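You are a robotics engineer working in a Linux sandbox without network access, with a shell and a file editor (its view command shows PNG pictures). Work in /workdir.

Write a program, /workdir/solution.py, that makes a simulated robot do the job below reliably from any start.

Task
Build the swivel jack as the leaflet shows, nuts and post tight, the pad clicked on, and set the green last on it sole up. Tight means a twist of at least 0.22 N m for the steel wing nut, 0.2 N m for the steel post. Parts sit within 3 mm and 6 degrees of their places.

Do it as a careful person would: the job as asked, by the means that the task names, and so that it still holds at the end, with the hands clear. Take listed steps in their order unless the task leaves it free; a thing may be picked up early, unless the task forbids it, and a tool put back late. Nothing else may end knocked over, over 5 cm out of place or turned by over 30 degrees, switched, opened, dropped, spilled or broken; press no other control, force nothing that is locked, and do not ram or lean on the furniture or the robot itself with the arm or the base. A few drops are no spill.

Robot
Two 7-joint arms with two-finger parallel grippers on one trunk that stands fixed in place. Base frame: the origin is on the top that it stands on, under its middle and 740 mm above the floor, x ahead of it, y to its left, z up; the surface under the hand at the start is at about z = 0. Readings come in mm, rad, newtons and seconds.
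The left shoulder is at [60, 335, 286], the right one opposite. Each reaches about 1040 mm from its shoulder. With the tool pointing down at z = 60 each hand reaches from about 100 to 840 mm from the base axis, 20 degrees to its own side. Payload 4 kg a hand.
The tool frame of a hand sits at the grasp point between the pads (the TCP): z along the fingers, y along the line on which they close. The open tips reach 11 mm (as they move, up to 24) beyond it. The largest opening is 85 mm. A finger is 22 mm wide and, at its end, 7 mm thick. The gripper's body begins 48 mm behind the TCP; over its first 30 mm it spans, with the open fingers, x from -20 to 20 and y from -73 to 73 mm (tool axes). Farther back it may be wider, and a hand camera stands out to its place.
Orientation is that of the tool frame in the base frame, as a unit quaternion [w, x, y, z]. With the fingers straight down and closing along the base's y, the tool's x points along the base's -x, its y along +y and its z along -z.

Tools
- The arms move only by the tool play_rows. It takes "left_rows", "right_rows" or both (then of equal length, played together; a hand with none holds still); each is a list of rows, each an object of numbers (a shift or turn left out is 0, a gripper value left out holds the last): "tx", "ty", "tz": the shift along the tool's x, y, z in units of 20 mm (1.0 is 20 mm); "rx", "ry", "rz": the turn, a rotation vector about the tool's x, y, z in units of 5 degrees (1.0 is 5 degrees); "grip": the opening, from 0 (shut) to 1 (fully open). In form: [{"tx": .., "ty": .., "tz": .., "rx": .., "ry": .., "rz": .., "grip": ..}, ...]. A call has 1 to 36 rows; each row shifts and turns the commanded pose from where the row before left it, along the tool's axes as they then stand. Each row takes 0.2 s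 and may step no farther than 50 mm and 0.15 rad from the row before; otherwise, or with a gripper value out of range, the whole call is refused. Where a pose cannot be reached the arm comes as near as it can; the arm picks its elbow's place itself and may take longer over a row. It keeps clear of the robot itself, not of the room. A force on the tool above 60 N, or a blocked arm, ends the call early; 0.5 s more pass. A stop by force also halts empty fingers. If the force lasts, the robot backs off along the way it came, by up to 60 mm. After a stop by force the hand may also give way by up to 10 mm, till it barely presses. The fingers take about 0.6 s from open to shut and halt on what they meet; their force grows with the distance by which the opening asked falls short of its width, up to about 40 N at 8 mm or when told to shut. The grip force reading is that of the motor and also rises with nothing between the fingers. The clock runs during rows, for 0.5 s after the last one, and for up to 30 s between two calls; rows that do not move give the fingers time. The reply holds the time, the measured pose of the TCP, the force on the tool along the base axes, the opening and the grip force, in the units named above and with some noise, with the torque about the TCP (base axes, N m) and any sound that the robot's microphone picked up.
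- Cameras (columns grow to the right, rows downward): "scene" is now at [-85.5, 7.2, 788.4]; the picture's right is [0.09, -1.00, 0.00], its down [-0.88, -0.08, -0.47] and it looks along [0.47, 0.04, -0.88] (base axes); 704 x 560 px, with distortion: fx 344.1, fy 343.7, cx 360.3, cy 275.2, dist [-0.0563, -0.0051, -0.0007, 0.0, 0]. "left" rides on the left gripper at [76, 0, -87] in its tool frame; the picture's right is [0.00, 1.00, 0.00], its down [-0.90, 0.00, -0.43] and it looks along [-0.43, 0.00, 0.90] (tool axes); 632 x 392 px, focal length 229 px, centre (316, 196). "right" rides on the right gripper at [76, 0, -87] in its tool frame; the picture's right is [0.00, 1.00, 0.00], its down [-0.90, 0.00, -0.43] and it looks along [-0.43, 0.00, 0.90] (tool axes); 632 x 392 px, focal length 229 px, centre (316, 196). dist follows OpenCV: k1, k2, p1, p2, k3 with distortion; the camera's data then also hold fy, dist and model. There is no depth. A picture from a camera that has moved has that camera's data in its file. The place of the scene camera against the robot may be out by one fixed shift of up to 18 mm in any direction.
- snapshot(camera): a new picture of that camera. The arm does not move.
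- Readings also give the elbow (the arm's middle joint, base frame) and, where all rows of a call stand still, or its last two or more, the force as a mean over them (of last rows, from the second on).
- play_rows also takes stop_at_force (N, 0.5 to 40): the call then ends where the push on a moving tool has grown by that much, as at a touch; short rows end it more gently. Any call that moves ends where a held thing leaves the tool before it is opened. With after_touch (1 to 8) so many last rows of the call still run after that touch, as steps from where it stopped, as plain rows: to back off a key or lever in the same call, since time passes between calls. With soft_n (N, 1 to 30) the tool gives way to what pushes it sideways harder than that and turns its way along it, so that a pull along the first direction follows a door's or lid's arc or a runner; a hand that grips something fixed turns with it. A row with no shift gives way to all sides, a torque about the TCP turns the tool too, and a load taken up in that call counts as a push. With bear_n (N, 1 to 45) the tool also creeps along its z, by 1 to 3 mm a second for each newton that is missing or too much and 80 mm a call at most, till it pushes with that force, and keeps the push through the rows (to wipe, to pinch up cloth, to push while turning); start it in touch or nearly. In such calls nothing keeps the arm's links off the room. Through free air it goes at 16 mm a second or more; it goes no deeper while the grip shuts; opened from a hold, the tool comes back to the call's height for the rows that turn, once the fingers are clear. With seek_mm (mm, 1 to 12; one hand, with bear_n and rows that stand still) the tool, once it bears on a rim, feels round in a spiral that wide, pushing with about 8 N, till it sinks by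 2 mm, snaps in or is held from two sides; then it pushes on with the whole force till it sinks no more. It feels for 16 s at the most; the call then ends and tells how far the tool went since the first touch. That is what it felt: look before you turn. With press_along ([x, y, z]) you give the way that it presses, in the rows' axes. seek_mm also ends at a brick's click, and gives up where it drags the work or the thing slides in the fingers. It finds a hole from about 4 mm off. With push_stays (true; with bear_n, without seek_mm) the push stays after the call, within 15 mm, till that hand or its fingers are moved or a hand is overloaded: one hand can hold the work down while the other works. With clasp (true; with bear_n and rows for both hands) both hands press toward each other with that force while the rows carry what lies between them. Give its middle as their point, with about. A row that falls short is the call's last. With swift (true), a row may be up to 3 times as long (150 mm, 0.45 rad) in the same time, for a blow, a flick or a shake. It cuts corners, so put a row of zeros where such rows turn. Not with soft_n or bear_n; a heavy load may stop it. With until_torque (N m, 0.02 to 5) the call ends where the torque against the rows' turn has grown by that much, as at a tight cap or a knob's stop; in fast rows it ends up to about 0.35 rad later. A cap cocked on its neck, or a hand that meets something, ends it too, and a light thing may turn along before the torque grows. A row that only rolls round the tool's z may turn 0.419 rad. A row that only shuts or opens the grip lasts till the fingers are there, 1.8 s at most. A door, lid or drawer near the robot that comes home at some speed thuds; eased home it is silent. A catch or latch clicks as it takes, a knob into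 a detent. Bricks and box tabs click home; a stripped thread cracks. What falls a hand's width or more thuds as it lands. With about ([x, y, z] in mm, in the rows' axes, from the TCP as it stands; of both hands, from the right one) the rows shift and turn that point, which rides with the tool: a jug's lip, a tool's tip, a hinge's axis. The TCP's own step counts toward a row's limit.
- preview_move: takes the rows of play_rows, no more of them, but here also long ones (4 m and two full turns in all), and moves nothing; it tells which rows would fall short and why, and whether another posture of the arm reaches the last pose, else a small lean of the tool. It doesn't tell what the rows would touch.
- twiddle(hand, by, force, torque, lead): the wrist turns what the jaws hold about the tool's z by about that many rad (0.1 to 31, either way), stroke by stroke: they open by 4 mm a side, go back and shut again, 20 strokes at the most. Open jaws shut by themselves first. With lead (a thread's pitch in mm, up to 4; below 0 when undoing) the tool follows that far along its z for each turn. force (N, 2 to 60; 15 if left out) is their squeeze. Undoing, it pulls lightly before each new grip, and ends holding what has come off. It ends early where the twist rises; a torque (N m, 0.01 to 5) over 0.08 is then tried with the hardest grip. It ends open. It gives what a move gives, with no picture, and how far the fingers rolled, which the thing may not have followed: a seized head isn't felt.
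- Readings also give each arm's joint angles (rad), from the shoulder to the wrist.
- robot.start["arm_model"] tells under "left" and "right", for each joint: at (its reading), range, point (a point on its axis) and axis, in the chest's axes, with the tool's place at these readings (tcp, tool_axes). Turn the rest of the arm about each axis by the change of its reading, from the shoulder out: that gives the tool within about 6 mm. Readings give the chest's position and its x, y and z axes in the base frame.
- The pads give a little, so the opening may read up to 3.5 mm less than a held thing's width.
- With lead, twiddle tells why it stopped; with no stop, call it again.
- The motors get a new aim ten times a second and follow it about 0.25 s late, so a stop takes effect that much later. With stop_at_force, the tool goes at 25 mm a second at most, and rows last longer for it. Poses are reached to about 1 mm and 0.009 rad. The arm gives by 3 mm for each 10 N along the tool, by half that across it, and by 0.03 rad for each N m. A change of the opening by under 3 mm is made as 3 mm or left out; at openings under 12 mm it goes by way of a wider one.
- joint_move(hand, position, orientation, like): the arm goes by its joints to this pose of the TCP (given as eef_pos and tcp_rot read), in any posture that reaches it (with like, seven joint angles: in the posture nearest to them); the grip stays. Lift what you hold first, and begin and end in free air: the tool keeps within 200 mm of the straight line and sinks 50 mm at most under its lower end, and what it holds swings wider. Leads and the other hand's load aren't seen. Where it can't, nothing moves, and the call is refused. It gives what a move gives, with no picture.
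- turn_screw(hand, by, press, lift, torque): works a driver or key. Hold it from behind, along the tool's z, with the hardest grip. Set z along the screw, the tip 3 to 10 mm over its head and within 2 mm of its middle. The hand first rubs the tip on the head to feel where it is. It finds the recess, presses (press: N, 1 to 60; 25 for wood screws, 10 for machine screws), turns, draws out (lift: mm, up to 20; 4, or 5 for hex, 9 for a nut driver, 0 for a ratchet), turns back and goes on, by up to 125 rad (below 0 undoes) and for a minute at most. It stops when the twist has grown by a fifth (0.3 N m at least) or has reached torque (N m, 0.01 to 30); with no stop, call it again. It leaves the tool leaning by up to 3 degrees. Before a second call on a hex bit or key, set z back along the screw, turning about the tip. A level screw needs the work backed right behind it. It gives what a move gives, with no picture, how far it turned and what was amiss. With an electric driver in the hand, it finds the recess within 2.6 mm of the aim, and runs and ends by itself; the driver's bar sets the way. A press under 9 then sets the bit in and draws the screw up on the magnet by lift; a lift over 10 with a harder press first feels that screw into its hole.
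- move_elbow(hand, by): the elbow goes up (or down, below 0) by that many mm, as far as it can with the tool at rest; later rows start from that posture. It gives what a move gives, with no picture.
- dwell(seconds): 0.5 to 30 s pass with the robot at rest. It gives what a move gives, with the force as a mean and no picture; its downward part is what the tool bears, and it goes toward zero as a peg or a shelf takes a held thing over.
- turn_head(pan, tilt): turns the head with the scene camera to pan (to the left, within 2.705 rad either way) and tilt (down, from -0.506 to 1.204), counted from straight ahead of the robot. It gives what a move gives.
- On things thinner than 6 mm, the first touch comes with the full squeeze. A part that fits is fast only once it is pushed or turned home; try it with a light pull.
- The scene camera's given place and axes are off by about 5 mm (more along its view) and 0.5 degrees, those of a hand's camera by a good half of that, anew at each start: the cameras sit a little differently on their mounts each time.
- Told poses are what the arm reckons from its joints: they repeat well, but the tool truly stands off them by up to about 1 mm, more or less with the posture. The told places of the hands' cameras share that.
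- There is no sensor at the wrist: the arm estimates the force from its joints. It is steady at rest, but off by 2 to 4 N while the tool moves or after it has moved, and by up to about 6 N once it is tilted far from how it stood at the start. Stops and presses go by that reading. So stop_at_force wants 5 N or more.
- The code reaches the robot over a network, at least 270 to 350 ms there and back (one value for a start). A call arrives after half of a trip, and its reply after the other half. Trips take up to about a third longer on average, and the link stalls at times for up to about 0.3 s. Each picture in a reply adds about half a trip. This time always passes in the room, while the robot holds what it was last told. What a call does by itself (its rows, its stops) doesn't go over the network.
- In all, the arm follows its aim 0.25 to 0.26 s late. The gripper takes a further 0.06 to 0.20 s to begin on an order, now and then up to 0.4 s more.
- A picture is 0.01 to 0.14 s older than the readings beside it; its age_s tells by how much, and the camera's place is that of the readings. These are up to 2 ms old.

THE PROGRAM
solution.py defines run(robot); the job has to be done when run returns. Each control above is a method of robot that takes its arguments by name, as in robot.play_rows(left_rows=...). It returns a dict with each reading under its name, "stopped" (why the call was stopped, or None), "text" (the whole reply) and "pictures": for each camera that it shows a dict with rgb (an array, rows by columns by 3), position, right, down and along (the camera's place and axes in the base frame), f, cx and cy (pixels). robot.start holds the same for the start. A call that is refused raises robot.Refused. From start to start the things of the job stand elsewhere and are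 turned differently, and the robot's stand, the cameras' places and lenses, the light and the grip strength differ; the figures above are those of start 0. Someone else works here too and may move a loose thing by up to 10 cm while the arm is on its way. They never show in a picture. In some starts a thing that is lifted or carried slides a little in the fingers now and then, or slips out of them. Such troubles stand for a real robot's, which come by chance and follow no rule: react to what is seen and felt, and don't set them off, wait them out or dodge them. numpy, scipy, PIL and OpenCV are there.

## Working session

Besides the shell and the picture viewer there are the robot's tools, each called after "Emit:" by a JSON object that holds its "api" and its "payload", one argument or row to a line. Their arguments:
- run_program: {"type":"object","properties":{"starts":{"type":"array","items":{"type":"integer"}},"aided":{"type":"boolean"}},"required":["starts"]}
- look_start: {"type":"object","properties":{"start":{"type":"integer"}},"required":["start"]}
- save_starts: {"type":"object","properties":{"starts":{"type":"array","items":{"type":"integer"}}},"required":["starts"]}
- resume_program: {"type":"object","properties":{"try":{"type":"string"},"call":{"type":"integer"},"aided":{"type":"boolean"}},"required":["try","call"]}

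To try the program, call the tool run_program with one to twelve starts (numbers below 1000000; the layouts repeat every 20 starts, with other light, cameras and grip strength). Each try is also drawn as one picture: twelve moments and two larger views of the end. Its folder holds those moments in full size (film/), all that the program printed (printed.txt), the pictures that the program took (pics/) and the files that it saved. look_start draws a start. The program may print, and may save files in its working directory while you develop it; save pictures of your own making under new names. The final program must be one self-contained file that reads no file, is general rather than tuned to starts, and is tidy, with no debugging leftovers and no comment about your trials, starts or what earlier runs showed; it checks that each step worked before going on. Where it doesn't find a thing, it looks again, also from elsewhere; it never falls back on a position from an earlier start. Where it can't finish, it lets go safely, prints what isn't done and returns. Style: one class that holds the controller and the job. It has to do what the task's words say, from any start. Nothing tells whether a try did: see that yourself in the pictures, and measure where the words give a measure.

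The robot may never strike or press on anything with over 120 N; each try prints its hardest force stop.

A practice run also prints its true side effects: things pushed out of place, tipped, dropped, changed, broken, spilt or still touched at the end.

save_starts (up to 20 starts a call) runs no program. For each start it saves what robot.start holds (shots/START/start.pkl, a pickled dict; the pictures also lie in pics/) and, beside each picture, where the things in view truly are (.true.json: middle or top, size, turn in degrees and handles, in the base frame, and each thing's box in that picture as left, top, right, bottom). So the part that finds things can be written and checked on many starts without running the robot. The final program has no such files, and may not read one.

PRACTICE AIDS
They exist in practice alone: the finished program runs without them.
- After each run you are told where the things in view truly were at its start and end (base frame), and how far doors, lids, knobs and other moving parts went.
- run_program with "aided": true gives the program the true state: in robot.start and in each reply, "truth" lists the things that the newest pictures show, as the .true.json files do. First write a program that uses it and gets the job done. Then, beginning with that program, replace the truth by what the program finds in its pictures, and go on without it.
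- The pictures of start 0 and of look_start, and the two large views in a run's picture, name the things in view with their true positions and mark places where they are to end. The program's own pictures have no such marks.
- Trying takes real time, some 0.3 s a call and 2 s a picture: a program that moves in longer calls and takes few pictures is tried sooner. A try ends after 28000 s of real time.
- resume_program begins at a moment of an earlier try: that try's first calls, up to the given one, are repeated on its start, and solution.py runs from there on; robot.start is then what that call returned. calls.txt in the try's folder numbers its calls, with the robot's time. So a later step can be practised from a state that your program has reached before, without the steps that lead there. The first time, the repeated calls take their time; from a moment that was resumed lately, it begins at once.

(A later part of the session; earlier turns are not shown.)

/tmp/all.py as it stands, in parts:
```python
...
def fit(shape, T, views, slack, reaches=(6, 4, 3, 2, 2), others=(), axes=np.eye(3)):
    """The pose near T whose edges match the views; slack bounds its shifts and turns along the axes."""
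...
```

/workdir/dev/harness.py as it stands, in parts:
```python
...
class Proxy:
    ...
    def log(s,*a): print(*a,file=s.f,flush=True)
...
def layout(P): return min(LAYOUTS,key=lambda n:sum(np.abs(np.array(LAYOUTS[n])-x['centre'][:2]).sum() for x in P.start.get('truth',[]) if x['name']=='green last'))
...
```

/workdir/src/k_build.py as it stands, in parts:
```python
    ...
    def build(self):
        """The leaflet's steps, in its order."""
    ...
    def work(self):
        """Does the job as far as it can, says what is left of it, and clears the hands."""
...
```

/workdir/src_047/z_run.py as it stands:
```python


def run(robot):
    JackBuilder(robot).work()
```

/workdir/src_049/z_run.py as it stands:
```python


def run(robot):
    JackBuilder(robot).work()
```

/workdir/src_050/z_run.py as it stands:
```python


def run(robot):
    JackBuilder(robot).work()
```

```bash
cd /workdir; cat dev/mk.py; cat dev/ev.sh dev/lq.sh; ls; ls runs 2>/dev/null | tail -12
```

```text
"""mk.py [script.py [run call]] : builds solution.py; 'final' builds it without the harness"""
import sys,glob
src=''.join(open(f).read() for f in sorted(glob.glob('/workdir/src/[a-k]_*.py')))
if sys.argv[1:]==['final']: out=src+open('/workdir/src/z_run.py').read()
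else:
    out=src+open('/workdir/dev/harness.py').read()
    out+=open(sys.argv[1]).read() if len(sys.argv)>1 else 'def script(J,P): J.build()\n'
    out+='RESUME=%r\n'%(None if len(sys.argv)<3 else (int(sys.argv[3]),open(f'/workdir/runs/{sys.argv[2]}/state_{sys.argv[3]}.pkl','rb').read()),)
open('/workdir/solution.py','w').write(out); compile(out,'s','exec')
#!/bin/bash
# ev.sh run-glob : notable events with call numbers
for d in /workdir/runs/$1; do echo "-- ${d##*/}"; awk '/^#[0-9]+ /{n=$1} /take .*False|put_down|^    shift|perch|rescue|draw_out|tell_sides|line_up|seated.*False|screw_on.*False|slide_in.*False|start_in.*False|ease_on.*False|press_hub.*False|take_stock|lock_arm.*False|hand_over.*-> None|sight_last False|find_bed_again|left the tool|blocked|thud|seek_mm|TRUE|MESS|REFUSED|Error/{ if ($1 ~ /^#/) {s=""; if (/left the tool/) s=s" DROP"; if (/thud/) s=s" thud"; if (/blocked/) s=s" BLOCKED"; if (/seek_mm/) s=s" seek"; printf "%s%s; ", n, s} else {l=$0; if ($1!="TRUE") gsub(/\[[^]]*\]/,"",l); gsub(/<plan[^>]*>/,"",l); gsub(/ -> None| \./,"",l); gsub(/ +/," ",l); printf "%s%s; ", n, substr(l,1,80)} }' $d/log.txt; echo; done
#!/bin/bash
# lq.sh run from to [width] : compact log
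awk -v a=$2 -v b=$3 '/^#[0-9]+ /{n=substr($1,2)+0} n>=a && n<=b' /workdir/runs/$1/log.txt | grep -vE "^    confirm.*True|pic[0-9]+$|approach.*None|^    fit_part" | sed -E 's/ (l|r)(eft|ight)_rows=/ \1/; s/ q\[[^]]*\]//; s/, /,/g; s/  +/ /g; s/ g[0-9.]+//; s/ c0//; s/ M\[[^,]*,[^,]*,([^]]*)\]/ Mz\1/; s/stopped in row ([0-9]+) \([a-z]* hand\):/r\1/; s/; the commanded pose.*//; s/stop_at_force/sf/; s/until_torque/ut/; s/the torque grew by the amount asked/TORQUE/; s/\[ /[/g; s/take <.*> ->/take ->/; s/ -?0\. -?0\. / /g' | cut -c1-${4:-170}
dev
final_041.py
pics
runs
shots
solution.py
src
src_013
src_014
src_015
src_016
src_017
src_019
src_021
src_024
src_028
src_031
src_038
src_041
src_044
src_046
src_047
src_049
src_050
start0
states
view
049_start236
049_start239
050_start228
050_start242
050_start245
050_start247
050_start249
050_start251
050_start253
050_start254
050_start257
050_start258
```

```bash
cd /workdir; cat > dev/s_topin.py <<'E'
def script(J,P):
    P.log("layout",layout(P)); fit=J.fit_part
    def fit_part(name,place):
        if name=='post': raise RuntimeError('test over')
        return fit(name,place)
    J.fit_part=fit_part; build=J.build
    def traced():
        try: build()
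        except Exception: P.log(traceback.format_exc()); raise
    J.build=traced; J.work()
E
python3 dev/mk.py dev/s_topin.py
```

```text
(no output)
```

Emit:
{"api": "run_program", "payload": {
  "starts": [253,180,228],
  "aided": true
}}

```text
start 253: the program ran to its end; ended at 923 s after 463 calls; force stops 0; side effects: none; picture: runs/051_start253/film.png
truly, at the start (base frame, mm): spindle foot middle [303.0, 308.0, 40.0], turned -90.0 degrees; steel washer middle [273.0, 485.0, 22.0], turned -90.0 degrees; steel washer middle [323.0, 485.0, 22.0], turned -90.0 degrees; index block middle [298.0, 403.0, 25.0], turned -90.0 degrees; brass bearing ring middle [91.0, -181.0, 4.0], turned -179.0 degrees; swivel arm middle [448.0, 115.0, 63.0], turned -90.0 degrees; black collar middle [362.0, -181.0, 16.0], turned 13.0 degrees; brass last pin middle [488.0, -77.0, 33.0], turned -90.0 degrees; red index pin middle [494.0, 200.0, 21.0], turned -3.0 degrees; long toe sleeve middle [452.0, -244.0, 41.0], turned -137.0 degrees; yellow spacer middle [161.0, -38.0, 5.0], turned -74.0 degrees; yellow spacer middle [291.0, -163.0, 17.0], turned -26.0 degrees; toe saddle middle [403.0, -272.0, 23.0], turned -90.0 degrees; green last middle [478.0, 417.0, 66.0], turned -94.0 degrees; steel wing nut middle [229.0, -131.0, 21.0], turned -98.0 degrees; steel wing nut middle [180.0, -100.0, 9.0], turned -99.0 degrees
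truly, at the end (base frame, mm): spindle foot middle [301.0, 184.0, 52.0], turned -90.0 degrees; index block middle [301.0, 95.0, 37.0], turned -90.0 degrees; swivel arm middle [302.0, 116.0, 101.0], turned -90.0 degrees; black collar middle [302.0, 184.0, 68.0], turned 13.0 degrees; brass last pin middle [488.0, -77.0, 33.0], turned -90.0 degrees; red index pin middle [301.0, 96.0, 60.0], turned 56.0 degrees; long toe sleeve middle [452.0, -244.0, 41.0], turned -137.0 degrees; yellow spacer middle [161.0, -38.0, 5.0], turned -74.0 degrees; yellow spacer middle [291.0, -163.0, 17.0], turned -27.0 degrees; toe saddle middle [403.0, -272.0, 23.0], turned -90.0 degrees; green last middle [478.0, 418.0, 66.0], turned -94.0 degrees; steel wing nut middle [248.0, 183.0, 48.0], turned -60.0 degrees; steel wing nut middle [354.0, 183.0, 48.0], turned 32.0 degrees; steel post middle [297.0, -71.0, 26.0], turned -176.0 degrees; rubber toe pad middle [501.0, 35.0, 18.0], turned -81.0 degrees; near heel margin middle [334.0, -773.0, 186.0], turned to 77.1 degrees (shut 0.0, open 80.0)
truly, parts that move: near heel margin turns from 0 (shut) to 80 (open) degrees: 77.1 at the start, 77.1 to 77.1 on the way, 77.1 at the end
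Stopped because test over. Not fitted: last, saddle, pad, spacer, brass pin, sleeve, post.

start 180: the program ran to its end; ended at 908 s after 465 calls; force stops 0; side effects: none; picture: runs/051_start180/film.png
truly, at the start (base frame, mm): spindle foot middle [253.0, 258.0, 40.0], turned -90.0 degrees; steel washer middle [223.0, 435.0, 22.0], turned -90.0 degrees; steel washer middle [273.0, 435.0, 22.0], turned -90.0 degrees; index block middle [284.0, 389.0, 25.0], turned 85.0 degrees; brass bearing ring middle [174.0, -301.0, 16.0], turned -48.0 degrees; swivel arm middle [398.0, 169.0, 63.0], turned 105.0 degrees; black collar middle [276.0, -253.0, 16.0], turned 170.0 degrees; brass last pin middle [438.0, -127.0, 33.0], turned -90.0 degrees; red index pin middle [484.0, -180.0, 26.0], turned 165.0 degrees; long toe sleeve middle [491.0, -234.0, 29.0], turned 31.0 degrees; yellow spacer middle [233.0, -118.0, 17.0], turned -162.0 degrees; yellow spacer middle [334.0, -100.0, 17.0], turned -7.0 degrees; toe saddle middle [447.0, -74.0, 23.0], turned -14.0 degrees; green last middle [441.0, 410.0, 66.0], turned 121.0 degrees; steel wing nut middle [184.0, -101.0, 21.0], turned 176.0 degrees; steel wing nut middle [342.0, -334.0, 21.0], turned -126.0 degrees
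truly, at the end (base frame, mm): spindle foot middle [251.0, 133.0, 52.0], turned -90.0 degrees; steel washer middle [304.0, 133.0, 36.0], turned -90.0 degrees; steel washer middle [199.0, 134.0, 36.0], turned -86.0 degrees; index block middle [251.0, 45.0, 37.0], turned 90.0 degrees; brass bearing ring middle [251.0, 133.0, 46.0], turned -48.0 degrees; swivel arm middle [251.0, 65.0, 101.0], turned -90.0 degrees; black collar middle [251.0, 133.0, 68.0], turned 170.0 degrees; brass last pin middle [438.0, -127.0, 33.0], turned -90.0 degrees; red index pin middle [251.0, 45.0, 60.0], turned 167.0 degrees; long toe sleeve middle [491.0, -234.0, 29.0], turned 31.0 degrees; yellow spacer middle [233.0, -118.0, 17.0], turned -162.0 degrees; yellow spacer middle [334.0, -100.0, 17.0], turned -7.0 degrees; toe saddle middle [447.0, -74.0, 23.0], turned -14.0 degrees; green last middle [441.0, 410.0, 66.0], turned 121.0 degrees; steel wing nut middle [304.0, 133.0, 48.0], turned 118.0 degrees; steel wing nut middle [198.0, 133.0, 48.0], turned 106.0 degrees
Stopped because test over. Not fitted: last, saddle, pad, spacer, brass pin, sleeve, post.

start 228: the program ran to its end; ended at 1229 s after 588 calls; force stops 0; side effects: none; picture: runs/051_start228/film.png
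truly, at the start (base frame, mm): spindle foot middle [253.0, 308.0, 40.0], turned -90.0 degrees; steel washer middle [223.0, 485.0, 22.0], turned -90.0 degrees; steel washer middle [273.0, 485.0, 22.0], turned -90.0 degrees; index block middle [176.0, 440.0, 25.0], turned 102.0 degrees; brass bearing ring middle [15.0, -203.0, 4.0], turned 137.0 degrees; swivel arm middle [420.0, 179.0, 63.0], turned 116.0 degrees; black collar middle [158.0, -75.0, 11.0], turned -78.0 degrees; brass last pin middle [438.0, -77.0, 33.0], turned -90.0 degrees; red index pin middle [371.0, 24.0, 21.0], turned -78.0 degrees; long toe sleeve middle [420.0, -290.0, 41.0], turned -41.0 degrees; yellow spacer middle [254.0, -301.0, 17.0], turned -91.0 degrees; yellow spacer middle [294.0, -176.0, 17.0], turned 151.0 degrees; toe saddle middle [473.0, -221.0, 23.0], turned 16.0 degrees; green last middle [453.0, 507.0, 66.0], turned 62.0 degrees; steel wing nut middle [123.0, -11.0, 9.0], turned 61.0 degrees; steel wing nut middle [185.0, -150.0, 21.0], turned -175.0 degrees
truly, at the end (base frame, mm): spindle foot middle [252.0, 183.0, 52.0], turned -90.0 degrees; index block middle [251.0, 95.0, 37.0], turned -90.0 degrees; swivel arm middle [252.0, 116.0, 101.0], turned -90.0 degrees; black collar middle [251.0, 183.0, 68.0], turned -75.0 degrees; brass last pin middle [438.0, -77.0, 33.0], turned -90.0 degrees; red index pin middle [251.0, 95.0, 60.0], turned -60.0 degrees; long toe sleeve middle [420.0, -290.0, 41.0], turned -41.0 degrees; yellow spacer middle [254.0, -301.0, 17.0], turned -91.0 degrees; yellow spacer middle [294.0, -176.0, 17.0], turned 151.0 degrees; toe saddle middle [473.0, -221.0, 23.0], turned 16.0 degrees; green last middle [453.0, 507.0, 66.0], turned 62.0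 degrees; steel wing nut middle [304.0, 183.0, 48.0], turned 129.0 degrees; steel wing nut middle [198.0, 183.0, 48.0], turned -123.0 degrees; steel post middle [304.0, -57.0, 26.0], turned 77.0 degrees; rubber toe pad middle [360.0, -224.0, 18.0], turned 149.0 degrees; far heel margin middle [342.0, -773.0, 186.0], turned to 74.5 degrees (shut 0.0, open 80.0)
truly, parts that move: far heel margin turns from 0 (shut) to 80 (open) degrees: 74.5 at the start, 74.5 to 74.5 on the way, 74.5 at the end
Stopped because test over. Not fitted: last, saddle, pad, spacer, brass pin, sleeve, post.
```

```bash
cd /workdir; dev/ev.sh '051_*'; for r in 051_start253 051_start180 051_start228; do n=$(awk '/^#[0-9]+ /{n=substr($1,2)+0} /lead_in/{print n; exit}' runs/$r/log.txt); echo "== $r $n"; dev/lq.sh $r $((n-5)) $((n+16)) 150; done
```

```text
-- 051_start180
#47 take_stock ; #463 if name=='post': raise RuntimeError('test over'); #463RuntimeError: test over; 
-- 051_start228
#48 take_stock ; #274 put_down left ; #274 shift <wing nut s0.45> ; #492 DROP; #494 take <bearing ring s0.68> -> False ; #586 if name=='post': raise RuntimeError('test over'); #586RuntimeError: test over; 
-- 051_start253
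#47 take_stock ; #397 ease_on right -> False ; #460 if name=='post': raise RuntimeError('test over'); #460RuntimeError: test over; 
== 051_start253 446
#441 t884 r21 p[291.6,106.3,158.9] F[-0.4,-1.5,0.6] Mz0.45 w17.6 
 regard index pin still [0.1 -0.2 0.6] turn -0.5 sup 0.57
 refit_bed [-0.1 0.6 -0.3] yaw0.13 sup0.56 True
 refit swivel arm [0.4 -0.1 0. ] sup0.45
#443 t886 r3 p[291.7,106.1,126.0] F[0.1,-1.3,-0.1] Mz0.4 w17.6 
#444 t889 r8 sf=6 p[291.5,107.1,113.1] F[1.8,-1.6,0.6] Mz0.28 w17.6 
 lower h=20.1 of 30 off(tool) [-11.4 0.4]
 start_in right . [291.5 106.5 93. 55.8 134.8 -18. ] -> True 
#445 t890 r1 p[290.9,106.8,113.0] F[2.7,-1.8,0.3] Mz0.29 w17.6 
#446 t894 r15 sf=6 p[291.0,106.7,95.2] F[0.1,-0.2,0.0] Mz0.3 w17.6 
 lead_in right . [291.5 106.5 93. 55.8 134.8 -18. ] -> True 
#447 t895 r1 p[291.0,106.8,95.2] F[0.1,-0.2,0.2] Mz0.28 w26.4 
#448 t897 r4 p[290.8,106.3,168.3] F[-0.2,-0.6,-0.7] Mz0.29 w26.4 
#450 t900 r11 p[302.6,95.8,170.5] F[0.2,-1.4,0.3] Mz0.14 w84.8 
 refit_bed [0.3 -0.5 0.3] yaw-0.08 sup0.61 True
 refit swivel arm [0.1 ] sup0.39
#452 t904 r11 sf=9 p[301.0,94.6,115.6] F[0.1,-0.7,2.0] Mz0.23 w44.9 
#453 t905 r1 p[301.1,94.9,116.1] F[-0.1,-0.8,1.8] Mz0.15 w0.0 
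#454 t906 r1 p[301.1,94.9,116.0] F[0.0,-0.8,1.8] Mz0.15 w44.9 
#455 t908 r5 sf=9 p[301.9,94.5,101.7] F[-0.4,-2.3,1.1] Mz0.16 w44.9 
#456 t910 r1 p[301.8,94.7,101.8] F[-0.2,-2.4,1.4] Mz0.16 w17.6 
#457 t911 r2 sf=9 p[301.8,94.7,101.8] F[-1.0,-3.4,5.3] Mz0.15 w17.6 
#458 t912 r1 p[301.8,94.5,101.8] F[-0.2,-2.3,1.1] Mz0.17 w45.2 
#459 t914 r4 p[302.4,94.7,170.4] F[0.6,-0.7,0.7] Mz0.11 w45.2 
 refit_bed [-0.3 0.3 -0.1] yaw0.00 sup0.61 True
 refit index pin [0.1 0.2 -0. ] sup0.46
 seated <index pin [301.4 95.3 33.9 -90. ] s0.50> right [301.5 94.8 34. -90. ] -> True 
 lock_arm <index pin [301.4 95.3 33.9 -90. ] s0.50> right [302.2 95.9 33.7 -45. ] -> True 
===== fit_part index pin done at call 460 t 914.3
Traceback (most recent call last):
 File "solution.py",line 2499,in traced
 try: build()
 ~~~~~^^
 File "solution.py",line 2377,in build
 post = self.fit_part("post",self.place_on(self.thread_tip(foot,0,0,SPINDLE_TOP),0,0,58,8,**screwed))
 File "solution.py",line 2495,in fit_part
 if name=='post': raise RuntimeError('test over')
 ^^^^^^^^^^^^^^^^^^^^^^^^^^^^^^^
RuntimeError: test over

#462 t921 r21 p[333.8,-640.1,288.6] F[0.5,-1.9,0.4] Mz0.07 w45.2 
== 051_start180 449
#444 t869 r12 p[251.1,46.6,161.8] F[-2.1,1.5,0.9] Mz-0.11 w18.0 
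 regard index pin still [0. -0.1 0.4] turn -0.4 sup 0.52
 refit_bed [0.6 -0.3 0.1] yaw-0.10 sup0.65 True
 refit swivel arm [0.1 -0.1 -0. ] sup0.43
#446 t871 r3 p[250.5,45.7,128.6] F[0.1,2.4,1.4] Mz0.05 w18.0 
#447 t874 r9 sf=6 p[250.3,45.6,115.0] F[1.4,3.5,0.5] Mz-0.03 w18.0 
 lower h=20.3 of 30 off(tool) [-0.2 0. ]
 start_in right . [250.4 45.5 94.7 -156.1 89.6 -0.1] -> True 
#448 t875 r1 p[251.1,45.9,114.8] F[1.0,3.0,-0.6] Mz-0.04 w18.0 
#449 t879 r15 sf=6 p[251.0,46.3,97.2] F[-0.8,1.8,-0.2] Mz-0.11 w18.0 
 lead_in right . [250.4 45.5 94.7 -156.1 89.6 -0.1] -> True 
#450 t880 r1 p[251.0,46.4,97.3] F[-0.9,1.8,-0.1] Mz-0.1 w27.5 
#451 t882 r4 p[250.8,46.1,169.9] F[-0.4,2.5,-0.3] Mz-0.12 w27.5 
#453 t887 r19 p[250.4,46.3,171.2] F[-1.5,1.1,-1.6] Mz-0.01 w84.8 
 refit_bed [0.1 0.3 -0. ] yaw0.01 sup0.63 True
 refit swivel arm [-0. -0. -0.] sup0.44
#455 t890 r12 sf=9 p[250.9,47.6,116.0] F[-0.2,3.0,1.8] Mz0.05 w44.8 
#456 t892 r1 p[251.7,47.3,115.8] F[-1.1,2.1,0.0] Mz-0.15 w0.0 
#457 t893 r1 p[251.7,47.3,115.8] F[-1.1,2.1,0.0] Mz-0.15 w45.5 
#458 t895 r5 sf=9 p[251.7,47.2,101.9] F[0.1,2.7,0.9] Mz-0.03 w45.5 
#459 t896 r1 p[251.7,47.2,102.0] F[0.3,1.7,0.6] Mz-0.08 w17.5 
#460 t898 r2 sf=9 p[251.6,47.3,101.9] F[-0.3,0.6,5.3] Mz-0.09 w17.5 
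#461 t900 r1 p[251.7,47.3,101.9] F[0.4,1.3,0.7] Mz-0.13 w45.5 
#462 t902 r4 p[251.5,47.0,170.0] F[-1.7,3.4,-0.5] Mz-0.04 w45.5 
 refit_bed [-0.1 ] yaw0.02 sup0.64 True
 refit index pin [0.1 -0.3 0. ] sup0.48
 seated <index pin [251. 45.9 33.9 -89.9] s0.52> right [251. 46.2 33.9 -90. ] -> True 
 lock_arm <index pin [251. 45.9 33.9 -89.9] s0.52> right [250.5 45.2 33.9 0.3] -> True 
===== fit_part index pin done at call 463 t 901.6
Traceback (most recent call last):
 File "solution.py",line 2499,in traced
 try: build()
 ~~~~~^^
 File "solution.py",line 2377,in build
 post = self.fit_part("post",self.place_on(self.thread_tip(foot,0,0,SPINDLE_TOP),0,0,58,8,**screwed))
 File "solution.py",line 2495,in fit_part
 if name=='post': raise RuntimeError('test over')
 ^^^^^^^^^^^^^^^^^^^^^^^^^^^^^^^
RuntimeError: test over

#465 t907 r21 p[334.5,-639.5,289.8] F[-1.4,3.0,-1.1] Mz-0.14 w45.5 
end 465 cpu 70.179457808
== 051_start228 572
#567 t1191 l16 p[276.5,94.2,155.1] F[-0.4,-0.3,-0.3] Mz-0.05 w17.6 
 regard index pin still [-0.1 -0.6 0.7] turn -0.6 sup 0.53
 refit_bed [-0.1 0.5 0. ] yaw-0.04 sup0.59 True
 refit swivel arm [-0.5 -0.3 0. ] sup0.56
#569 t1193 l3 p[274.4,94.9,121.3] F[-1.9,1.4,0.2] Mz0.33 w17.6 
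#570 t1195 l8 sf=6 p[276.2,94.7,108.5] F[-2.0,0.4,1.3] Mz0.17 w17.6 
 lower h=19.8 of 30 off(tool) [-14.7 0.3]
 start_in left . [275.3 95.1 88.7 -163. 0.2 76.3] -> True 
#571 t1196 l1 p[276.4,94.6,108.5] F[-2.0,0.6,1.3] Mz0.18 w17.6 
#572 t1200 l15 sf=6 p[275.5,94.6,90.8] F[0.2,-0.8,0.6] Mz0.0 w17.6 
 lead_in left . [275.3 95.1 88.7 -163. 0.2 76.3] -> True 
#573 t1201 l1 p[275.5,94.6,90.8] F[-0.5,-0.8,0.7] Mz-0.01 w26.2 
#574 t1203 l4 p[275.4,94.8,163.7] F[0.3,-0.2,-2.7] Mz-0.01 w26.2 
#576 t1208 l21 p[250.5,94.6,170.9] F[-0.2,0.7,0.4] Mz0.09 w85.1 
 refit_bed [-0.2 -0.6 0.1] yaw-0.03 sup0.62 True
 refit swivel arm [0.4 0.1 -0. ] sup0.36
#578 t1212 l11 sf=9 p[251.4,95.3,115.5] F[-0.9,0.3,2.2] Mz0.05 w45.1 
#579 t1214 l1 p[251.4,95.3,115.7] F[-0.9,0.3,2.2] Mz0.06 w0.0 
#580 t1216 l1 p[251.4,95.3,115.7] F[-1.0,0.3,2.2] Mz0.06 w45.4 
#581 t1217 l5 sf=9 p[251.1,95.3,101.9] F[-0.1,-0.1,0.4] Mz0.15 w45.4 
#582 t1219 l1 p[251.1,95.1,102.0] F[-0.1,-0.1,0.5] Mz0.15 w17.6 
#583 t1220 l2 sf=9 p[251.1,95.1,102.0] F[-0.7,1.0,6.3] Mz0.15 w17.6 
#584 t1222 l1 p[251.0,95.1,101.9] F[-0.1,0.0,0.4] Mz0.15 w45.1 
#585 t1224 l4 p[251.0,95.3,170.8] F[-1.1,0.5,-1.0] Mz0.11 w45.1 
 refit_bed [0.1 0.2 0.1] yaw-0.01 sup0.63 True
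 refit index pin [0. 0.3 0. ] sup0.39
 seated <index pin [251.1 95.2 34. -90.1] s0.55> left [251. 94.7 33.9 -90.1] -> True 
 lock_arm <index pin [251.1 95.2 34. -90.1] s0.55> left [251.2 95.3 33.8 -165.2] -> True 
===== fit_part index pin done at call 586 t 1223.6
Traceback (most recent call last):
 File "solution.py",line 2499,in traced
 try: build()
 ~~~~~^^
 File "solution.py",line 2377,in build
 post = self.fit_part("post",self.place_on(self.thread_tip(foot,0,0,SPINDLE_TOP),0,0,58,8,**screwed))
 File "solution.py",line 2495,in fit_part
 if name=='post': raise RuntimeError('test over')
 ^^^^^^^^^^^^^^^^^^^^^^^^^^^^^^^
RuntimeError: test over

#588 t1229 l18 p[335.4,640.2,289.2] F[-0.3,-1.3,-1.3] Mz-0.08 w45.1 
end 588 cpu 145.207544694
```

```bash
cd /workdir; cp -r src src_051; python3 dev/mk.py final; wc solution.py; grep -nE "open\(|pickle|/workdir|truth|TODO|debug|^import|^from|^class |print\(" solution.py; awk 'length>120' solution.py | wc -l; python3 -m pyflakes solution.py 2>&1 | head; tail -8 solution.py
```

```text
  2403  15918 129481 solution.py
7:import os
8:from functools import lru_cache
9:from itertools import chain, islice, product
10:from types import SimpleNamespace as Record
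14:import cv2
15:import numpy as np
16:from scipy.spatial import ConvexHull
17:from scipy.spatial.transform import Rotation
832:class JackBuilder:
2390:            print("The jack is built and the last sits on it.")
2392:                print("The pad was pressed down, but not heard to click.")
2396:            print(f"Stopped because {trouble}. Not fitted: {', '.join(left)}.")
0
python3.13: No module named pyflakes
            print(f"Stopped because {trouble}. Not fitted: {', '.join(left)}.")
        for hand in HANDS:
            self.put_down(hand)
            self.park(hand)


def run(robot):
    JackBuilder(robot).work()
```

Emit:
{"api": "run_program", "payload": {
  "starts": [261,263,265,267,269,270,272,274,276,278]
}}

```text
start 261: the program ran to its end; ended at 1385 s after 680 calls; force stops 0; side effects: none; picture: runs/052_start261/film.png
truly, at the start (base frame, mm): spindle foot middle [253.0, 408.0, 40.0], turned -90.0 degrees; steel washer middle [223.0, 585.0, 22.0], turned -90.0 degrees; steel washer middle [273.0, 585.0, 22.0], turned -90.0 degrees; index block middle [191.0, 535.0, 25.0], turned 109.0 degrees; brass bearing ring middle [189.0, -191.0, 16.0], turned 155.0 degrees; swivel arm middle [415.0, 213.0, 63.0], turned 93.0 degrees; black collar middle [171.0, -39.0, 16.0], turned -178.0 degrees; brass last pin middle [438.0, 23.0, 33.0], turned -90.0 degrees; red index pin middle [384.0, -153.0, 21.0], turned 61.0 degrees; long toe sleeve middle [404.0, -23.0, 41.0], turned 28.0 degrees; yellow spacer middle [253.0, -52.0, 17.0], turned -32.0 degrees; yellow spacer middle [20.0, 110.0, 5.0], turned -37.0 degrees; toe saddle middle [416.0, -83.0, 23.0], turned 39.0 degrees; green last middle [469.0, 516.0, 66.0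], turned -14.0 degrees; steel wing nut middle [288.0, -167.0, 21.0], turned 27.0 degrees; steel wing nut middle [309.0, -3.0, 21.0], turned -1.0 degrees
truly, at the end (base frame, mm): spindle foot middle [251.0, 284.0, 52.0], turned -90.0 degrees; steel washer middle [198.0, 283.0, 36.0], turned -90.0 degrees; steel washer middle [304.0, 282.0, 36.0], turned -90.0 degrees; index block middle [251.0, 195.0, 37.0], turned 90.0 degrees; brass bearing ring middle [251.0, 284.0, 46.0], turned -71.0 degrees; swivel arm middle [251.0, 217.0, 101.0], turned -90.0 degrees; black collar middle [250.0, 284.0, 68.0], turned -178.0 degrees; brass last pin middle [250.0, 284.0, 107.0], turned -150.0 degrees; red index pin middle [251.0, 196.0, 60.0], turned 79.0 degrees; long toe sleeve middle [251.0, 144.0, 93.0], turned 25.0 degrees; green last middle [251.0, 219.0, 154.0], turned -89.0 degrees; steel wing nut middle [304.0, 283.0, 48.0], turned 31.0 degrees; steel wing nut middle [198.0, 283.0, 48.0], turned -6.0 degrees; steel post middle [251.0, 284.0, 86.0], turned -42.0 degrees; far heel margin middle [342.0, -673.0, 186.0], turned to 74.5 degrees (shut 0.0, open 80.0); near heel margin middle [283.0, -673.0, 186.0], turned to 77.1 degrees (shut 0.0, open 80.0)
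truly, parts that move: far heel margin turns from 0 (shut) to 80 (open) degrees: 74.5 at the start, 74.5 to 74.5 on the way, 74.5 at the end; near heel margin turns from 0 (shut) to 80 (open) degrees: 77.1 at the start, 77.1 to 77.1 on the way, 77.1 at the end
The jack is built and the last sits on it.

start 263: the program ran to its end; ended at 1476 s after 734 calls; force stops 0; side effects: none; picture: runs/052_start263/film.png
truly, at the start (base frame, mm): spindle foot middle [303.0, 308.0, 40.0], turned -90.0 degrees; steel washer middle [273.0, 485.0, 22.0], turned -90.0 degrees; steel washer middle [323.0, 485.0, 22.0], turned -90.0 degrees; index block middle [203.0, 499.0, 22.0], turned -42.0 degrees; brass bearing ring middle [125.0, -200.0, 4.0], turned -74.0 degrees; swivel arm middle [433.0, 155.0, 63.0], turned 77.0 degrees; black collar middle [384.0, -256.0, 16.0], turned 90.0 degrees; brass last pin middle [488.0, -77.0, 33.0], turned -90.0 degrees; red index pin middle [519.0, -160.0, 21.0], turned 169.0 degrees; long toe sleeve middle [472.0, -351.0, 10.0], turned 176.0 degrees; yellow spacer middle [387.0, -183.0, 17.0], turned 138.0 degrees; yellow spacer middle [112.0, 39.0, 5.0], turned -146.0 degrees; toe saddle middle [502.0, -245.0, 23.0], turned -29.0 degrees; green last middle [502.0, 475.0, 66.0], turned -54.0 degrees; steel wing nut middle [230.0, -98.0, 21.0], turned 16.0 degrees; steel wing nut middle [238.0, -157.0, 21.0], turned 98.0 degrees
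truly, at the end (base frame, mm): spindle foot middle [300.0, 183.0, 52.0], turned -90.0 degrees; steel washer middle [353.0, 183.0, 36.0], turned -89.0 degrees; steel washer middle [247.0, 183.0, 36.0], turned -90.0 degrees; index block middle [301.0, 95.0, 37.0], turned -90.0 degrees; brass bearing ring middle [300.0, 183.0, 46.0], turned -74.0 degrees; swivel arm middle [301.0, 116.0, 101.0], turned -90.0 degrees; black collar middle [301.0, 183.0, 68.0], turned 90.0 degrees; brass last pin middle [301.0, 183.0, 107.0], turned -86.0 degrees; red index pin middle [301.0, 95.0, 60.0], turned 60.0 degrees; long toe sleeve middle [301.0, 44.0, 93.0], turned -127.0 degrees; yellow spacer middle [302.0, 44.0, 127.0], turned -147.0 degrees; green last middle [301.0, 118.0, 154.0], turned -90.0 degrees; steel wing nut middle [353.0, 183.0, 48.0], turned 129.0 degrees; steel wing nut middle [247.0, 183.0, 48.0], turned 102.0 degrees; steel post middle [300.0, 183.0, 86.0], turned -101.0 degrees; near heel margin middle [333.0, -773.0, 186.0], turned to 77.1 degrees (shut 0.0, open 80.0)
truly, parts that move: near heel margin turns from 0 (shut) to 80 (open) degrees: 77.1 at the start, 77.1 to 77.1 on the way, 77.1 at the end
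The jack is built and the last sits on it.

start 265: the program ran to its end; ended at 1829 s after 732 calls; force stops 0; side effects: none; picture: runs/052_start265/film.png
truly, at the start (base frame, mm): spindle foot middle [253.0, 358.0, 40.0], turned -90.0 degrees; steel washer middle [223.0, 535.0, 22.0], turned -90.0 degrees; steel washer middle [273.0, 535.0, 22.0], turned -90.0 degrees; index block middle [202.0, 483.0, 25.0], turned -77.0 degrees; brass bearing ring middle [223.0, -224.0, 16.0], turned -76.0 degrees; swivel arm middle [412.0, 219.0, 63.0], turned -71.0 degrees; black collar middle [128.0, -82.0, 4.0], turned -153.0 degrees; brass last pin middle [438.0, -27.0, 33.0], turned -90.0 degrees; red index pin middle [395.0, 27.0, 21.0], turned 122.0 degrees; long toe sleeve middle [407.0, 80.0, 41.0], turned -92.0 degrees; yellow spacer middle [292.0, -224.0, 17.0], turned -34.0 degrees; yellow spacer middle [251.0, -4.0, 17.0], turned 40.0 degrees; toe saddle middle [441.0, -272.0, 16.0], turned -171.0 degrees; green last middle [406.0, 499.0, 66.0], turned 100.0 degrees; steel wing nut middle [132.0, 22.0, 9.0], turned 178.0 degrees; steel wing nut middle [206.0, -60.0, 21.0], turned 149.0 degrees
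truly, at the end (base frame, mm): spindle foot middle [253.0, 233.0, 52.0], turned -90.0 degrees; steel washer middle [304.0, 233.0, 36.0], turned -90.0 degrees; steel washer middle [199.0, 232.0, 36.0], turned -112.0 degrees; index block middle [252.0, 144.0, 37.0], turned -90.0 degrees; brass bearing ring middle [225.0, -225.0, 16.0], turned -76.0 degrees; swivel arm middle [413.0, 219.0, 63.0], turned -71.0 degrees; black collar middle [138.0, -106.0, 4.0], turned -154.0 degrees; brass last pin middle [440.0, -27.0, 33.0], turned -90.0 degrees; red index pin middle [396.0, 28.0, 21.0], turned 123.0 degrees; long toe sleeve middle [408.0, 80.0, 41.0], turned -92.0 degrees; yellow spacer middle [294.0, -224.0, 17.0], turned -34.0 degrees; yellow spacer middle [253.0, -4.0, 17.0], turned 41.0 degrees; toe saddle middle [440.0, -272.0, 16.0], turned -170.0 degrees; green last middle [407.0, 499.0, 66.0], turned 100.0 degrees; steel wing nut middle [69.0, -41.0, 8.0], turned 107.0 degrees; steel wing nut middle [199.0, 232.0, 48.0], turned -126.0 degrees
Stopped because the wing nut could not be picked up. Not fitted: last, swivel arm, saddle, pad, index pin, bearing ring, spacer, brass pin, collar, sleeve, post, wing nut.

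start 267: the program ran to its end; ended at 1488 s after 725 calls; force stops 0; side effects: none; picture: runs/052_start267/film.png
truly, at the start (base frame, mm): spindle foot middle [303.0, 308.0, 40.0], turned -90.0 degrees; steel washer middle [273.0, 485.0, 22.0], turned -90.0 degrees; steel washer middle [323.0, 485.0, 22.0], turned -90.0 degrees; index block middle [294.0, 551.0, 20.0], turned -111.0 degrees; brass bearing ring middle [219.0, -253.0, 16.0], turned -170.0 degrees; swivel arm middle [472.0, 150.0, 63.0], turned -97.0 degrees; black collar middle [339.0, -246.0, 16.0], turned 148.0 degrees; brass last pin middle [488.0, -77.0, 33.0], turned -90.0 degrees; red index pin middle [415.0, 4.0, 21.0], turned 166.0 degrees; long toe sleeve middle [430.0, -115.0, 41.0], turned -136.0 degrees; yellow spacer middle [344.0, -39.0, 17.0], turned -4.0 degrees; yellow spacer middle [204.0, -63.0, 5.0], turned -145.0 degrees; toe saddle middle [486.0, -265.0, 23.0], turned -35.0 degrees; green last middle [424.0, 480.0, 66.0], turned 93.0 degrees; steel wing nut middle [156.0, -126.0, 8.0], turned -112.0 degrees; steel wing nut middle [265.0, -58.0, 20.0], turned 36.0 degrees
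truly, at the end (base frame, mm): spindle foot middle [301.0, 183.0, 52.0], turned -90.0 degrees; steel washer middle [354.0, 183.0, 36.0], turned -90.0 degrees; steel washer middle [247.0, 183.0, 36.0], turned -97.0 degrees; index block middle [301.0, 95.0, 37.0], turned -90.0 degrees; brass bearing ring middle [301.0, 183.0, 46.0], turned -169.0 degrees; swivel arm middle [301.0, 115.0, 101.0], turned -90.0 degrees; black collar middle [302.0, 183.0, 68.0], turned 149.0 degrees; brass last pin middle [302.0, 183.0, 107.0], turned -91.0 degrees; red index pin middle [301.0, 94.0, 60.0], turned -101.0 degrees; long toe sleeve middle [301.0, 42.0, 93.0], turned -135.0 degrees; green last middle [301.0, 118.0, 154.0], turned -90.0 degrees; steel wing nut middle [354.0, 183.0, 48.0], turned 129.0 degrees; steel wing nut middle [248.0, 183.0, 48.0], turned 118.0 degrees; steel post middle [301.0, 183.0, 86.0], turned 39.0 degrees; near heel margin middle [333.0, -773.0, 186.0], turned to 77.1 degrees (shut 0.0, open 80.0); far heel margin middle [392.0, -773.0, 186.0], turned to 74.5 degrees (shut 0.0, open 80.0)
truly, parts that move: near heel margin turns from 0 (shut) to 80 (open) degrees: 77.1 at the start, 77.1 to 77.1 on the way, 77.1 at the end; far heel margin turns from 0 (shut) to 80 (open) degrees: 74.5 at the start, 74.5 to 74.5 on the way, 74.5 at the end
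The jack is built and the last sits on it.

start 269: the program ran to its end; ended at 1730 s after 843 calls; force stops 0; side effects: none; picture: runs/052_start269/film.png
truly, at the start (base frame, mm): spindle foot middle [253.0, 258.0, 40.0], turned -90.0 degrees; steel washer middle [223.0, 435.0, 22.0], turned -90.0 degrees; steel washer middle [273.0, 435.0, 22.0], turned -90.0 degrees; index block middle [246.0, 476.0, 25.0], turned 83.0 degrees; brass bearing ring middle [177.0, -299.0, 16.0], turned -169.0 degrees; swivel arm middle [405.0, 150.0, 63.0], turned -98.0 degrees; black collar middle [98.0, -205.0, 4.0], turned -60.0 degrees; brass last pin middle [438.0, -127.0, 33.0], turned -90.0 degrees; red index pin middle [465.0, -225.0, 21.0], turned 45.0 degrees; long toe sleeve middle [440.0, -82.0, 41.0], turned 67.0 degrees; yellow spacer middle [178.0, -113.0, 17.0], turned -95.0 degrees; yellow spacer middle [161.0, -211.0, 13.0], turned 103.0 degrees; toe saddle middle [444.0, -312.0, 23.0], turned -56.0 degrees; green last middle [456.0, 440.0, 66.0], turned 134.0 degrees; steel wing nut middle [313.0, -310.0, 21.0], turned -155.0 degrees; steel wing nut middle [279.0, -247.0, 21.0], turned -169.0 degrees
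truly, at the end (base frame, mm): spindle foot middle [251.0, 133.0, 52.0], turned -90.0 degrees; steel washer middle [305.0, 132.0, 36.0], turned -90.0 degrees; steel washer middle [198.0, 132.0, 36.0], turned -91.0 degrees; index block middle [251.0, 45.0, 37.0], turned 90.0 degrees; brass bearing ring middle [251.0, 133.0, 46.0], turned -172.0 degrees; swivel arm middle [251.0, 66.0, 101.0], turned -90.0 degrees; black collar middle [251.0, 133.0, 68.0], turned -116.0 degrees; brass last pin middle [252.0, 133.0, 107.0], turned -89.0 degrees; red index pin middle [251.0, 45.0, 60.0], turned 49.0 degrees; long toe sleeve middle [252.0, -7.0, 93.0], turned 67.0 degrees; green last middle [251.0, 68.0, 154.0], turned -90.0 degrees; steel wing nut middle [198.0, 133.0, 48.0], turned 66.0 degrees; steel wing nut middle [304.0, 133.0, 48.0], turned -138.0 degrees; steel post middle [251.0, 133.0, 86.0], turned 124.0 degrees; far heel margin middle [342.0, -823.0, 186.0], turned to 74.5 degrees (shut 0.0, open 80.0); near heel margin middle [283.0, -823.0, 186.0], turned to 77.1 degrees (shut 0.0, open 80.0)
truly, parts that move: far heel margin turns from 0 (shut) to 80 (open) degrees: 74.5 at the start, 74.5 to 74.5 on the way, 74.5 at the end; near heel margin turns from 0 (shut) to 80 (open) degrees: 77.1 at the start, 77.1 to 77.1 on the way, 77.1 at the end
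The jack is built and the last sits on it.

start 270: the program ran to its end; ended at 1646 s after 800 calls; force stops 0; side effects: none; picture: runs/052_start270/film.png
truly, at the start (base frame, mm): spindle foot middle [431.0, 462.0, 40.0], turned -90.0 degrees; index block middle [248.0, 503.0, 25.0], turned -90.0 degrees; brass bearing ring middle [193.0, -171.0, 16.0], turned -75.0 degrees; swivel arm middle [439.0, 288.0, 63.0], turned -91.0 degrees; black collar middle [325.0, -38.0, 16.0], turned 13.0 degrees; brass last pin middle [438.0, 23.0, 33.0], turned -90.0 degrees; red index pin middle [368.0, 89.0, 21.0], turned 104.0 degrees; long toe sleeve middle [397.0, -90.0, 41.0], turned -79.0 degrees; yellow spacer middle [341.0, -132.0, 17.0], turned -156.0 degrees; yellow spacer middle [112.0, 64.0, 5.0], turned -44.0 degrees; toe saddle middle [397.0, -193.0, 23.0], turned 38.0 degrees; green last middle [441.0, 604.0, 66.0], turned 24.0 degrees; steel wing nut middle [149.0, -28.0, 9.0], turned -108.0 degrees; steel wing nut middle [147.0, -78.0, 9.0], turned 35.0 degrees; steel post middle [251.0, 13.0, 26.0], turned 83.0 degrees; rubber toe pad middle [494.0, -94.0, 12.0], turned 116.0 degrees
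truly, at the end (base frame, mm): spindle foot middle [251.0, 283.0, 52.0], turned -90.0 degrees; steel washer middle [305.0, 282.0, 36.0], turned -90.0 degrees; steel washer middle [199.0, 282.0, 36.0], turned 111.0 degrees; index block middle [251.0, 194.0, 37.0], turned -90.0 degrees; brass bearing ring middle [251.0, 283.0, 46.0], turned -105.0 degrees; swivel arm middle [251.0, 215.0, 101.0], turned -90.0 degrees; black collar middle [251.0, 283.0, 68.0], turned 13.0 degrees; brass last pin middle [251.0, 283.0, 107.0], turned -136.0 degrees; red index pin middle [251.0, 194.0, 60.0], turned -101.0 degrees; long toe sleeve middle [252.0, 143.0, 93.0], turned -33.0 degrees; green last middle [250.0, 219.0, 154.0], turned -91.0 degrees; steel wing nut middle [304.0, 283.0, 48.0], turned 142.0 degrees; steel wing nut middle [198.0, 283.0, 48.0], turned -9.0 degrees; steel post middle [251.0, 283.0, 86.0], turned -120.0 degrees; far heel margin middle [342.0, -673.0, 186.0], turned to 74.5 degrees (shut 0.0, open 80.0); near heel margin middle [283.0, -673.0, 186.0], turned to 77.1 degrees (shut 0.0, open 80.0)
truly, parts that move: far heel margin turns from 0 (shut) to 80 (open) degrees: 74.5 at the start, 74.5 to 74.5 on the way, 74.5 at the end; near heel margin turns from 0 (shut) to 80 (open) degrees: 77.1 at the start, 77.1 to 77.1 on the way, 77.1 at the end
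The jack is built and the last sits on it.

start 272: the program ran to its end; ended at 1613 s after 749 calls; force stops 0; side effects: none; picture: runs/052_start272/film.png
truly, at the start (base frame, mm): spindle foot middle [333.0, 550.0, 36.0], turned -87.0 degrees; steel washer middle [273.0, 485.0, 22.0], turned -90.0 degrees; steel washer middle [323.0, 485.0, 22.0], turned -90.0 degrees; index block middle [226.0, 412.0, 25.0], turned -103.0 degrees; brass bearing ring middle [117.0, -191.0, 4.0], turned 8.0 degrees; swivel arm middle [436.0, 112.0, 63.0], turned 82.0 degrees; black collar middle [323.0, -272.0, 16.0], turned -90.0 degrees; brass last pin middle [488.0, -77.0, 33.0], turned -90.0 degrees; red index pin middle [418.0, -236.0, 21.0], turned 46.0 degrees; long toe sleeve middle [474.0, -239.0, 41.0], turned 88.0 degrees; yellow spacer middle [367.0, -122.0, 17.0], turned -76.0 degrees; yellow spacer middle [355.0, -70.0, 17.0], turned 5.0 degrees; toe saddle middle [432.0, -166.0, 23.0], turned -17.0 degrees; green last middle [459.0, 377.0, 66.0], turned -90.0 degrees; steel wing nut middle [282.0, -41.0, 21.0], turned -172.0 degrees; steel wing nut middle [165.0, -4.0, 9.0], turned 125.0 degrees
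truly, at the end (base frame, mm): spindle foot middle [301.0, 183.0, 52.0], turned -89.0 degrees; steel washer middle [354.0, 183.0, 36.0], turned -90.0 degrees; steel washer middle [249.0, 183.0, 36.0], turned -91.0 degrees; index block middle [301.0, 95.0, 37.0], turned -90.0 degrees; brass bearing ring middle [302.0, 184.0, 46.0], turned 68.0 degrees; swivel arm middle [301.0, 115.0, 101.0], turned -90.0 degrees; black collar middle [302.0, 183.0, 68.0], turned -91.0 degrees; brass last pin middle [301.0, 183.0, 107.0], turned -90.0 degrees; red index pin middle [301.0, 95.0, 60.0], turned 71.0 degrees; long toe sleeve middle [301.0, 43.0, 93.0], turned 89.0 degrees; green last middle [300.0, 118.0, 154.0], turned -91.0 degrees; steel wing nut middle [354.0, 183.0, 48.0], turned -141.0 degrees; steel wing nut middle [248.0, 183.0, 48.0], turned 119.0 degrees; steel post middle [301.0, 183.0, 86.0], turned -104.0 degrees; near heel margin middle [333.0, -773.0, 186.0], turned to 77.1 degrees (shut 0.0, open 80.0); far heel margin middle [392.0, -773.0, 186.0], turned to 74.5 degrees (shut 0.0, open 80.0)
truly, parts that move: near heel margin turns from 0 (shut) to 80 (open) degrees: 77.1 at the start, 77.1 to 77.1 on the way, 77.1 at the end; far heel margin turns from 0 (shut) to 80 (open) degrees: 74.5 at the start, 74.5 to 74.5 on the way, 74.5 at the end
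The jack is built and the last sits on it.

start 274: the program ran to its end; ended at 1585 s after 750 calls; force stops 0; side effects: none; picture: runs/052_start274/film.png
truly, at the start (base frame, mm): spindle foot middle [253.0, 358.0, 40.0], turned -90.0 degrees; steel washer middle [223.0, 535.0, 22.0], turned -90.0 degrees; steel washer middle [273.0, 535.0, 22.0], turned -90.0 degrees; index block middle [365.0, 597.0, 22.0], turned 124.0 degrees; brass bearing ring middle [40.0, -178.0, 4.0], turned 83.0 degrees; swivel arm middle [398.0, 165.0, 63.0], turned -90.0 degrees; black collar middle [289.0, -145.0, 16.0], turned -153.0 degrees; brass last pin middle [438.0, -27.0, 33.0], turned -90.0 degrees; red index pin middle [432.0, 35.0, 21.0], turned 105.0 degrees; long toe sleeve middle [389.0, -100.0, 41.0], turned 8.0 degrees; yellow spacer middle [115.0, -121.0, 5.0], turned 102.0 degrees; yellow spacer middle [184.0, -98.0, 17.0], turned -158.0 degrees; toe saddle middle [422.0, -197.0, 23.0], turned -155.0 degrees; green last middle [417.0, 403.0, 66.0], turned 85.0 degrees; steel wing nut middle [127.0, 77.0, 9.0], turned 72.0 degrees; steel wing nut middle [149.0, 0.0, 9.0], turned -102.0 degrees
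truly, at the end (base frame, mm): spindle foot middle [250.0, 233.0, 52.0], turned -90.0 degrees; steel washer middle [198.0, 232.0, 36.0], turned -88.0 degrees; steel washer middle [304.0, 233.0, 36.0], turned -91.0 degrees; index block middle [250.0, 145.0, 37.0], turned 90.0 degrees; brass bearing ring middle [251.0, 233.0, 46.0], turned 165.0 degrees; swivel arm middle [251.0, 166.0, 101.0], turned -90.0 degrees; black collar middle [251.0, 232.0, 68.0], turned -154.0 degrees; brass last pin middle [250.0, 233.0, 107.0], turned -90.0 degrees; red index pin middle [251.0, 145.0, 60.0], turned 79.0 degrees; long toe sleeve middle [251.0, 93.0, 93.0], turned 38.0 degrees; yellow spacer middle [251.0, 93.0, 127.0], turned 103.0 degrees; green last middle [249.0, 168.0, 154.0], turned -90.0 degrees; steel wing nut middle [197.0, 233.0, 48.0], turned -120.0 degrees; steel wing nut middle [303.0, 233.0, 48.0], turned -143.0 degrees; steel post middle [250.0, 233.0, 86.0], turned 143.0 degrees; far heel margin middle [342.0, -723.0, 186.0], turned to 74.5 degrees (shut 0.0, open 80.0)
truly, parts that move: far heel margin turns from 0 (shut) to 80 (open) degrees: 74.5 at the start, 74.5 to 74.5 on the way, 74.5 at the end
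The jack is built and the last sits on it.

start 276: the program ran to its end; ended at 1424 s after 732 calls; force stops 0; side effects: none; picture: runs/052_start276/film.png
truly, at the start (base frame, mm): spindle foot middle [303.0, 208.0, 40.0], turned -90.0 degrees; steel washer middle [273.0, 385.0, 22.0], turned -90.0 degrees; steel washer middle [323.0, 385.0, 22.0], turned -90.0 degrees; index block middle [240.0, 304.0, 25.0], turned 104.0 degrees; brass bearing ring middle [254.0, -392.0, 16.0], turned -118.0 degrees; swivel arm middle [477.0, -42.0, 63.0], turned -89.0 degrees; black collar middle [268.0, -216.0, 16.0], turned 106.0 degrees; brass last pin middle [488.0, -177.0, 33.0], turned -90.0 degrees; red index pin middle [420.0, -76.0, 21.0], turned -60.0 degrees; long toe sleeve middle [522.0, -271.0, 41.0], turned 90.0 degrees; yellow spacer middle [256.0, -159.0, 17.0], turned -165.0 degrees; yellow spacer middle [42.0, -96.0, 5.0], turned -56.0 degrees; toe saddle middle [462.0, -342.0, 23.0], turned 18.0 degrees; green last middle [477.0, 383.0, 66.0], turned 66.0 degrees; steel wing nut middle [185.0, -146.0, 9.0], turned -128.0 degrees; steel wing nut middle [339.0, -271.0, 21.0], turned 10.0 degrees
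truly, at the end (base frame, mm): spindle foot middle [301.0, 84.0, 52.0], turned -90.0 degrees; steel washer middle [354.0, 83.0, 36.0], turned -88.0 degrees; steel washer middle [248.0, 83.0, 36.0], turned -91.0 degrees; index block middle [301.0, -5.0, 37.0], turned 90.0 degrees; brass bearing ring middle [301.0, 84.0, 46.0], turned -118.0 degrees; swivel arm middle [301.0, 16.0, 101.0], turned -90.0 degrees; black collar middle [301.0, 83.0, 68.0], turned 105.0 degrees; brass last pin middle [301.0, 84.0, 107.0], turned -74.0 degrees; red index pin middle [301.0, -5.0, 60.0], turned -34.0 degrees; long toe sleeve middle [302.0, -56.0, 93.0], turned 112.0 degrees; green last middle [301.0, 19.0, 154.0], turned -90.0 degrees; steel wing nut middle [354.0, 83.0, 48.0], turned -136.0 degrees; steel wing nut middle [248.0, 83.0, 48.0], turned 39.0 degrees; steel post middle [301.0, 84.0, 86.0], turned 96.0 degrees; orange flannel middle [304.0, -540.0, 19.0], its own corners [[218.0, -545.0, 1.0], [312.0, -609.0, 2.0], [408.0, -542.0, 2.0], [241.0, -453.0, 5.0]], 30% lying open
The jack is built and the last sits on it.

start 278: the program ran to its end; ended at 1382 s after 682 calls; force stops 0; side effects: none; picture: runs/052_start278/film.png
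truly, at the start (base frame, mm): spindle foot middle [303.0, 308.0, 40.0], turned -90.0 degrees; steel washer middle [273.0, 485.0, 22.0], turned -90.0 degrees; steel washer middle [323.0, 485.0, 22.0], turned -90.0 degrees; index block middle [347.0, 426.0, 25.0], turned -91.0 degrees; brass bearing ring middle [239.0, -245.0, 16.0], turned -56.0 degrees; swivel arm middle [451.0, 139.0, 63.0], turned 125.0 degrees; black collar middle [322.0, -163.0, 16.0], turned -81.0 degrees; brass last pin middle [488.0, -77.0, 33.0], turned -90.0 degrees; red index pin middle [457.0, -158.0, 21.0], turned -94.0 degrees; long toe sleeve middle [445.0, -196.0, 41.0], turned 93.0 degrees; yellow spacer middle [146.0, -162.0, 5.0], turned -150.0 degrees; yellow spacer middle [174.0, 32.0, 5.0], turned -141.0 degrees; toe saddle middle [491.0, -238.0, 23.0], turned -174.0 degrees; green last middle [459.0, 377.0, 66.0], turned -90.0 degrees; steel wing nut middle [198.0, -66.0, 9.0], turned 91.0 degrees; steel wing nut middle [384.0, -257.0, 20.0], turned 98.0 degrees
truly, at the end (base frame, mm): spindle foot middle [302.0, 183.0, 52.0], turned -90.0 degrees; steel washer middle [355.0, 183.0, 36.0], turned -91.0 degrees; steel washer middle [249.0, 183.0, 36.0], turned -90.0 degrees; index block middle [301.0, 95.0, 37.0], turned 90.0 degrees; brass bearing ring middle [302.0, 182.0, 46.0], turned -56.0 degrees; swivel arm middle [302.0, 115.0, 101.0], turned -90.0 degrees; black collar middle [302.0, 182.0, 68.0], turned -82.0 degrees; brass last pin middle [301.0, 183.0, 107.0], turned -94.0 degrees; red index pin middle [301.0, 94.0, 60.0], turned -124.0 degrees; long toe sleeve middle [302.0, 43.0, 93.0], turned 92.0 degrees; yellow spacer middle [302.0, 43.0, 127.0],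 turned -150.0 degrees; yellow spacer middle [302.0, 43.0, 137.0], turned -141.0 degrees; green last middle [301.0, 117.0, 154.0], turned -89.0 degrees; steel wing nut middle [248.0, 183.0, 48.0], turned 114.0 degrees; steel wing nut middle [354.0, 183.0, 48.0], turned 118.0 degrees; steel post middle [302.0, 183.0, 86.0], turned 71.0 degrees
The jack is built and the last sits on it.
```

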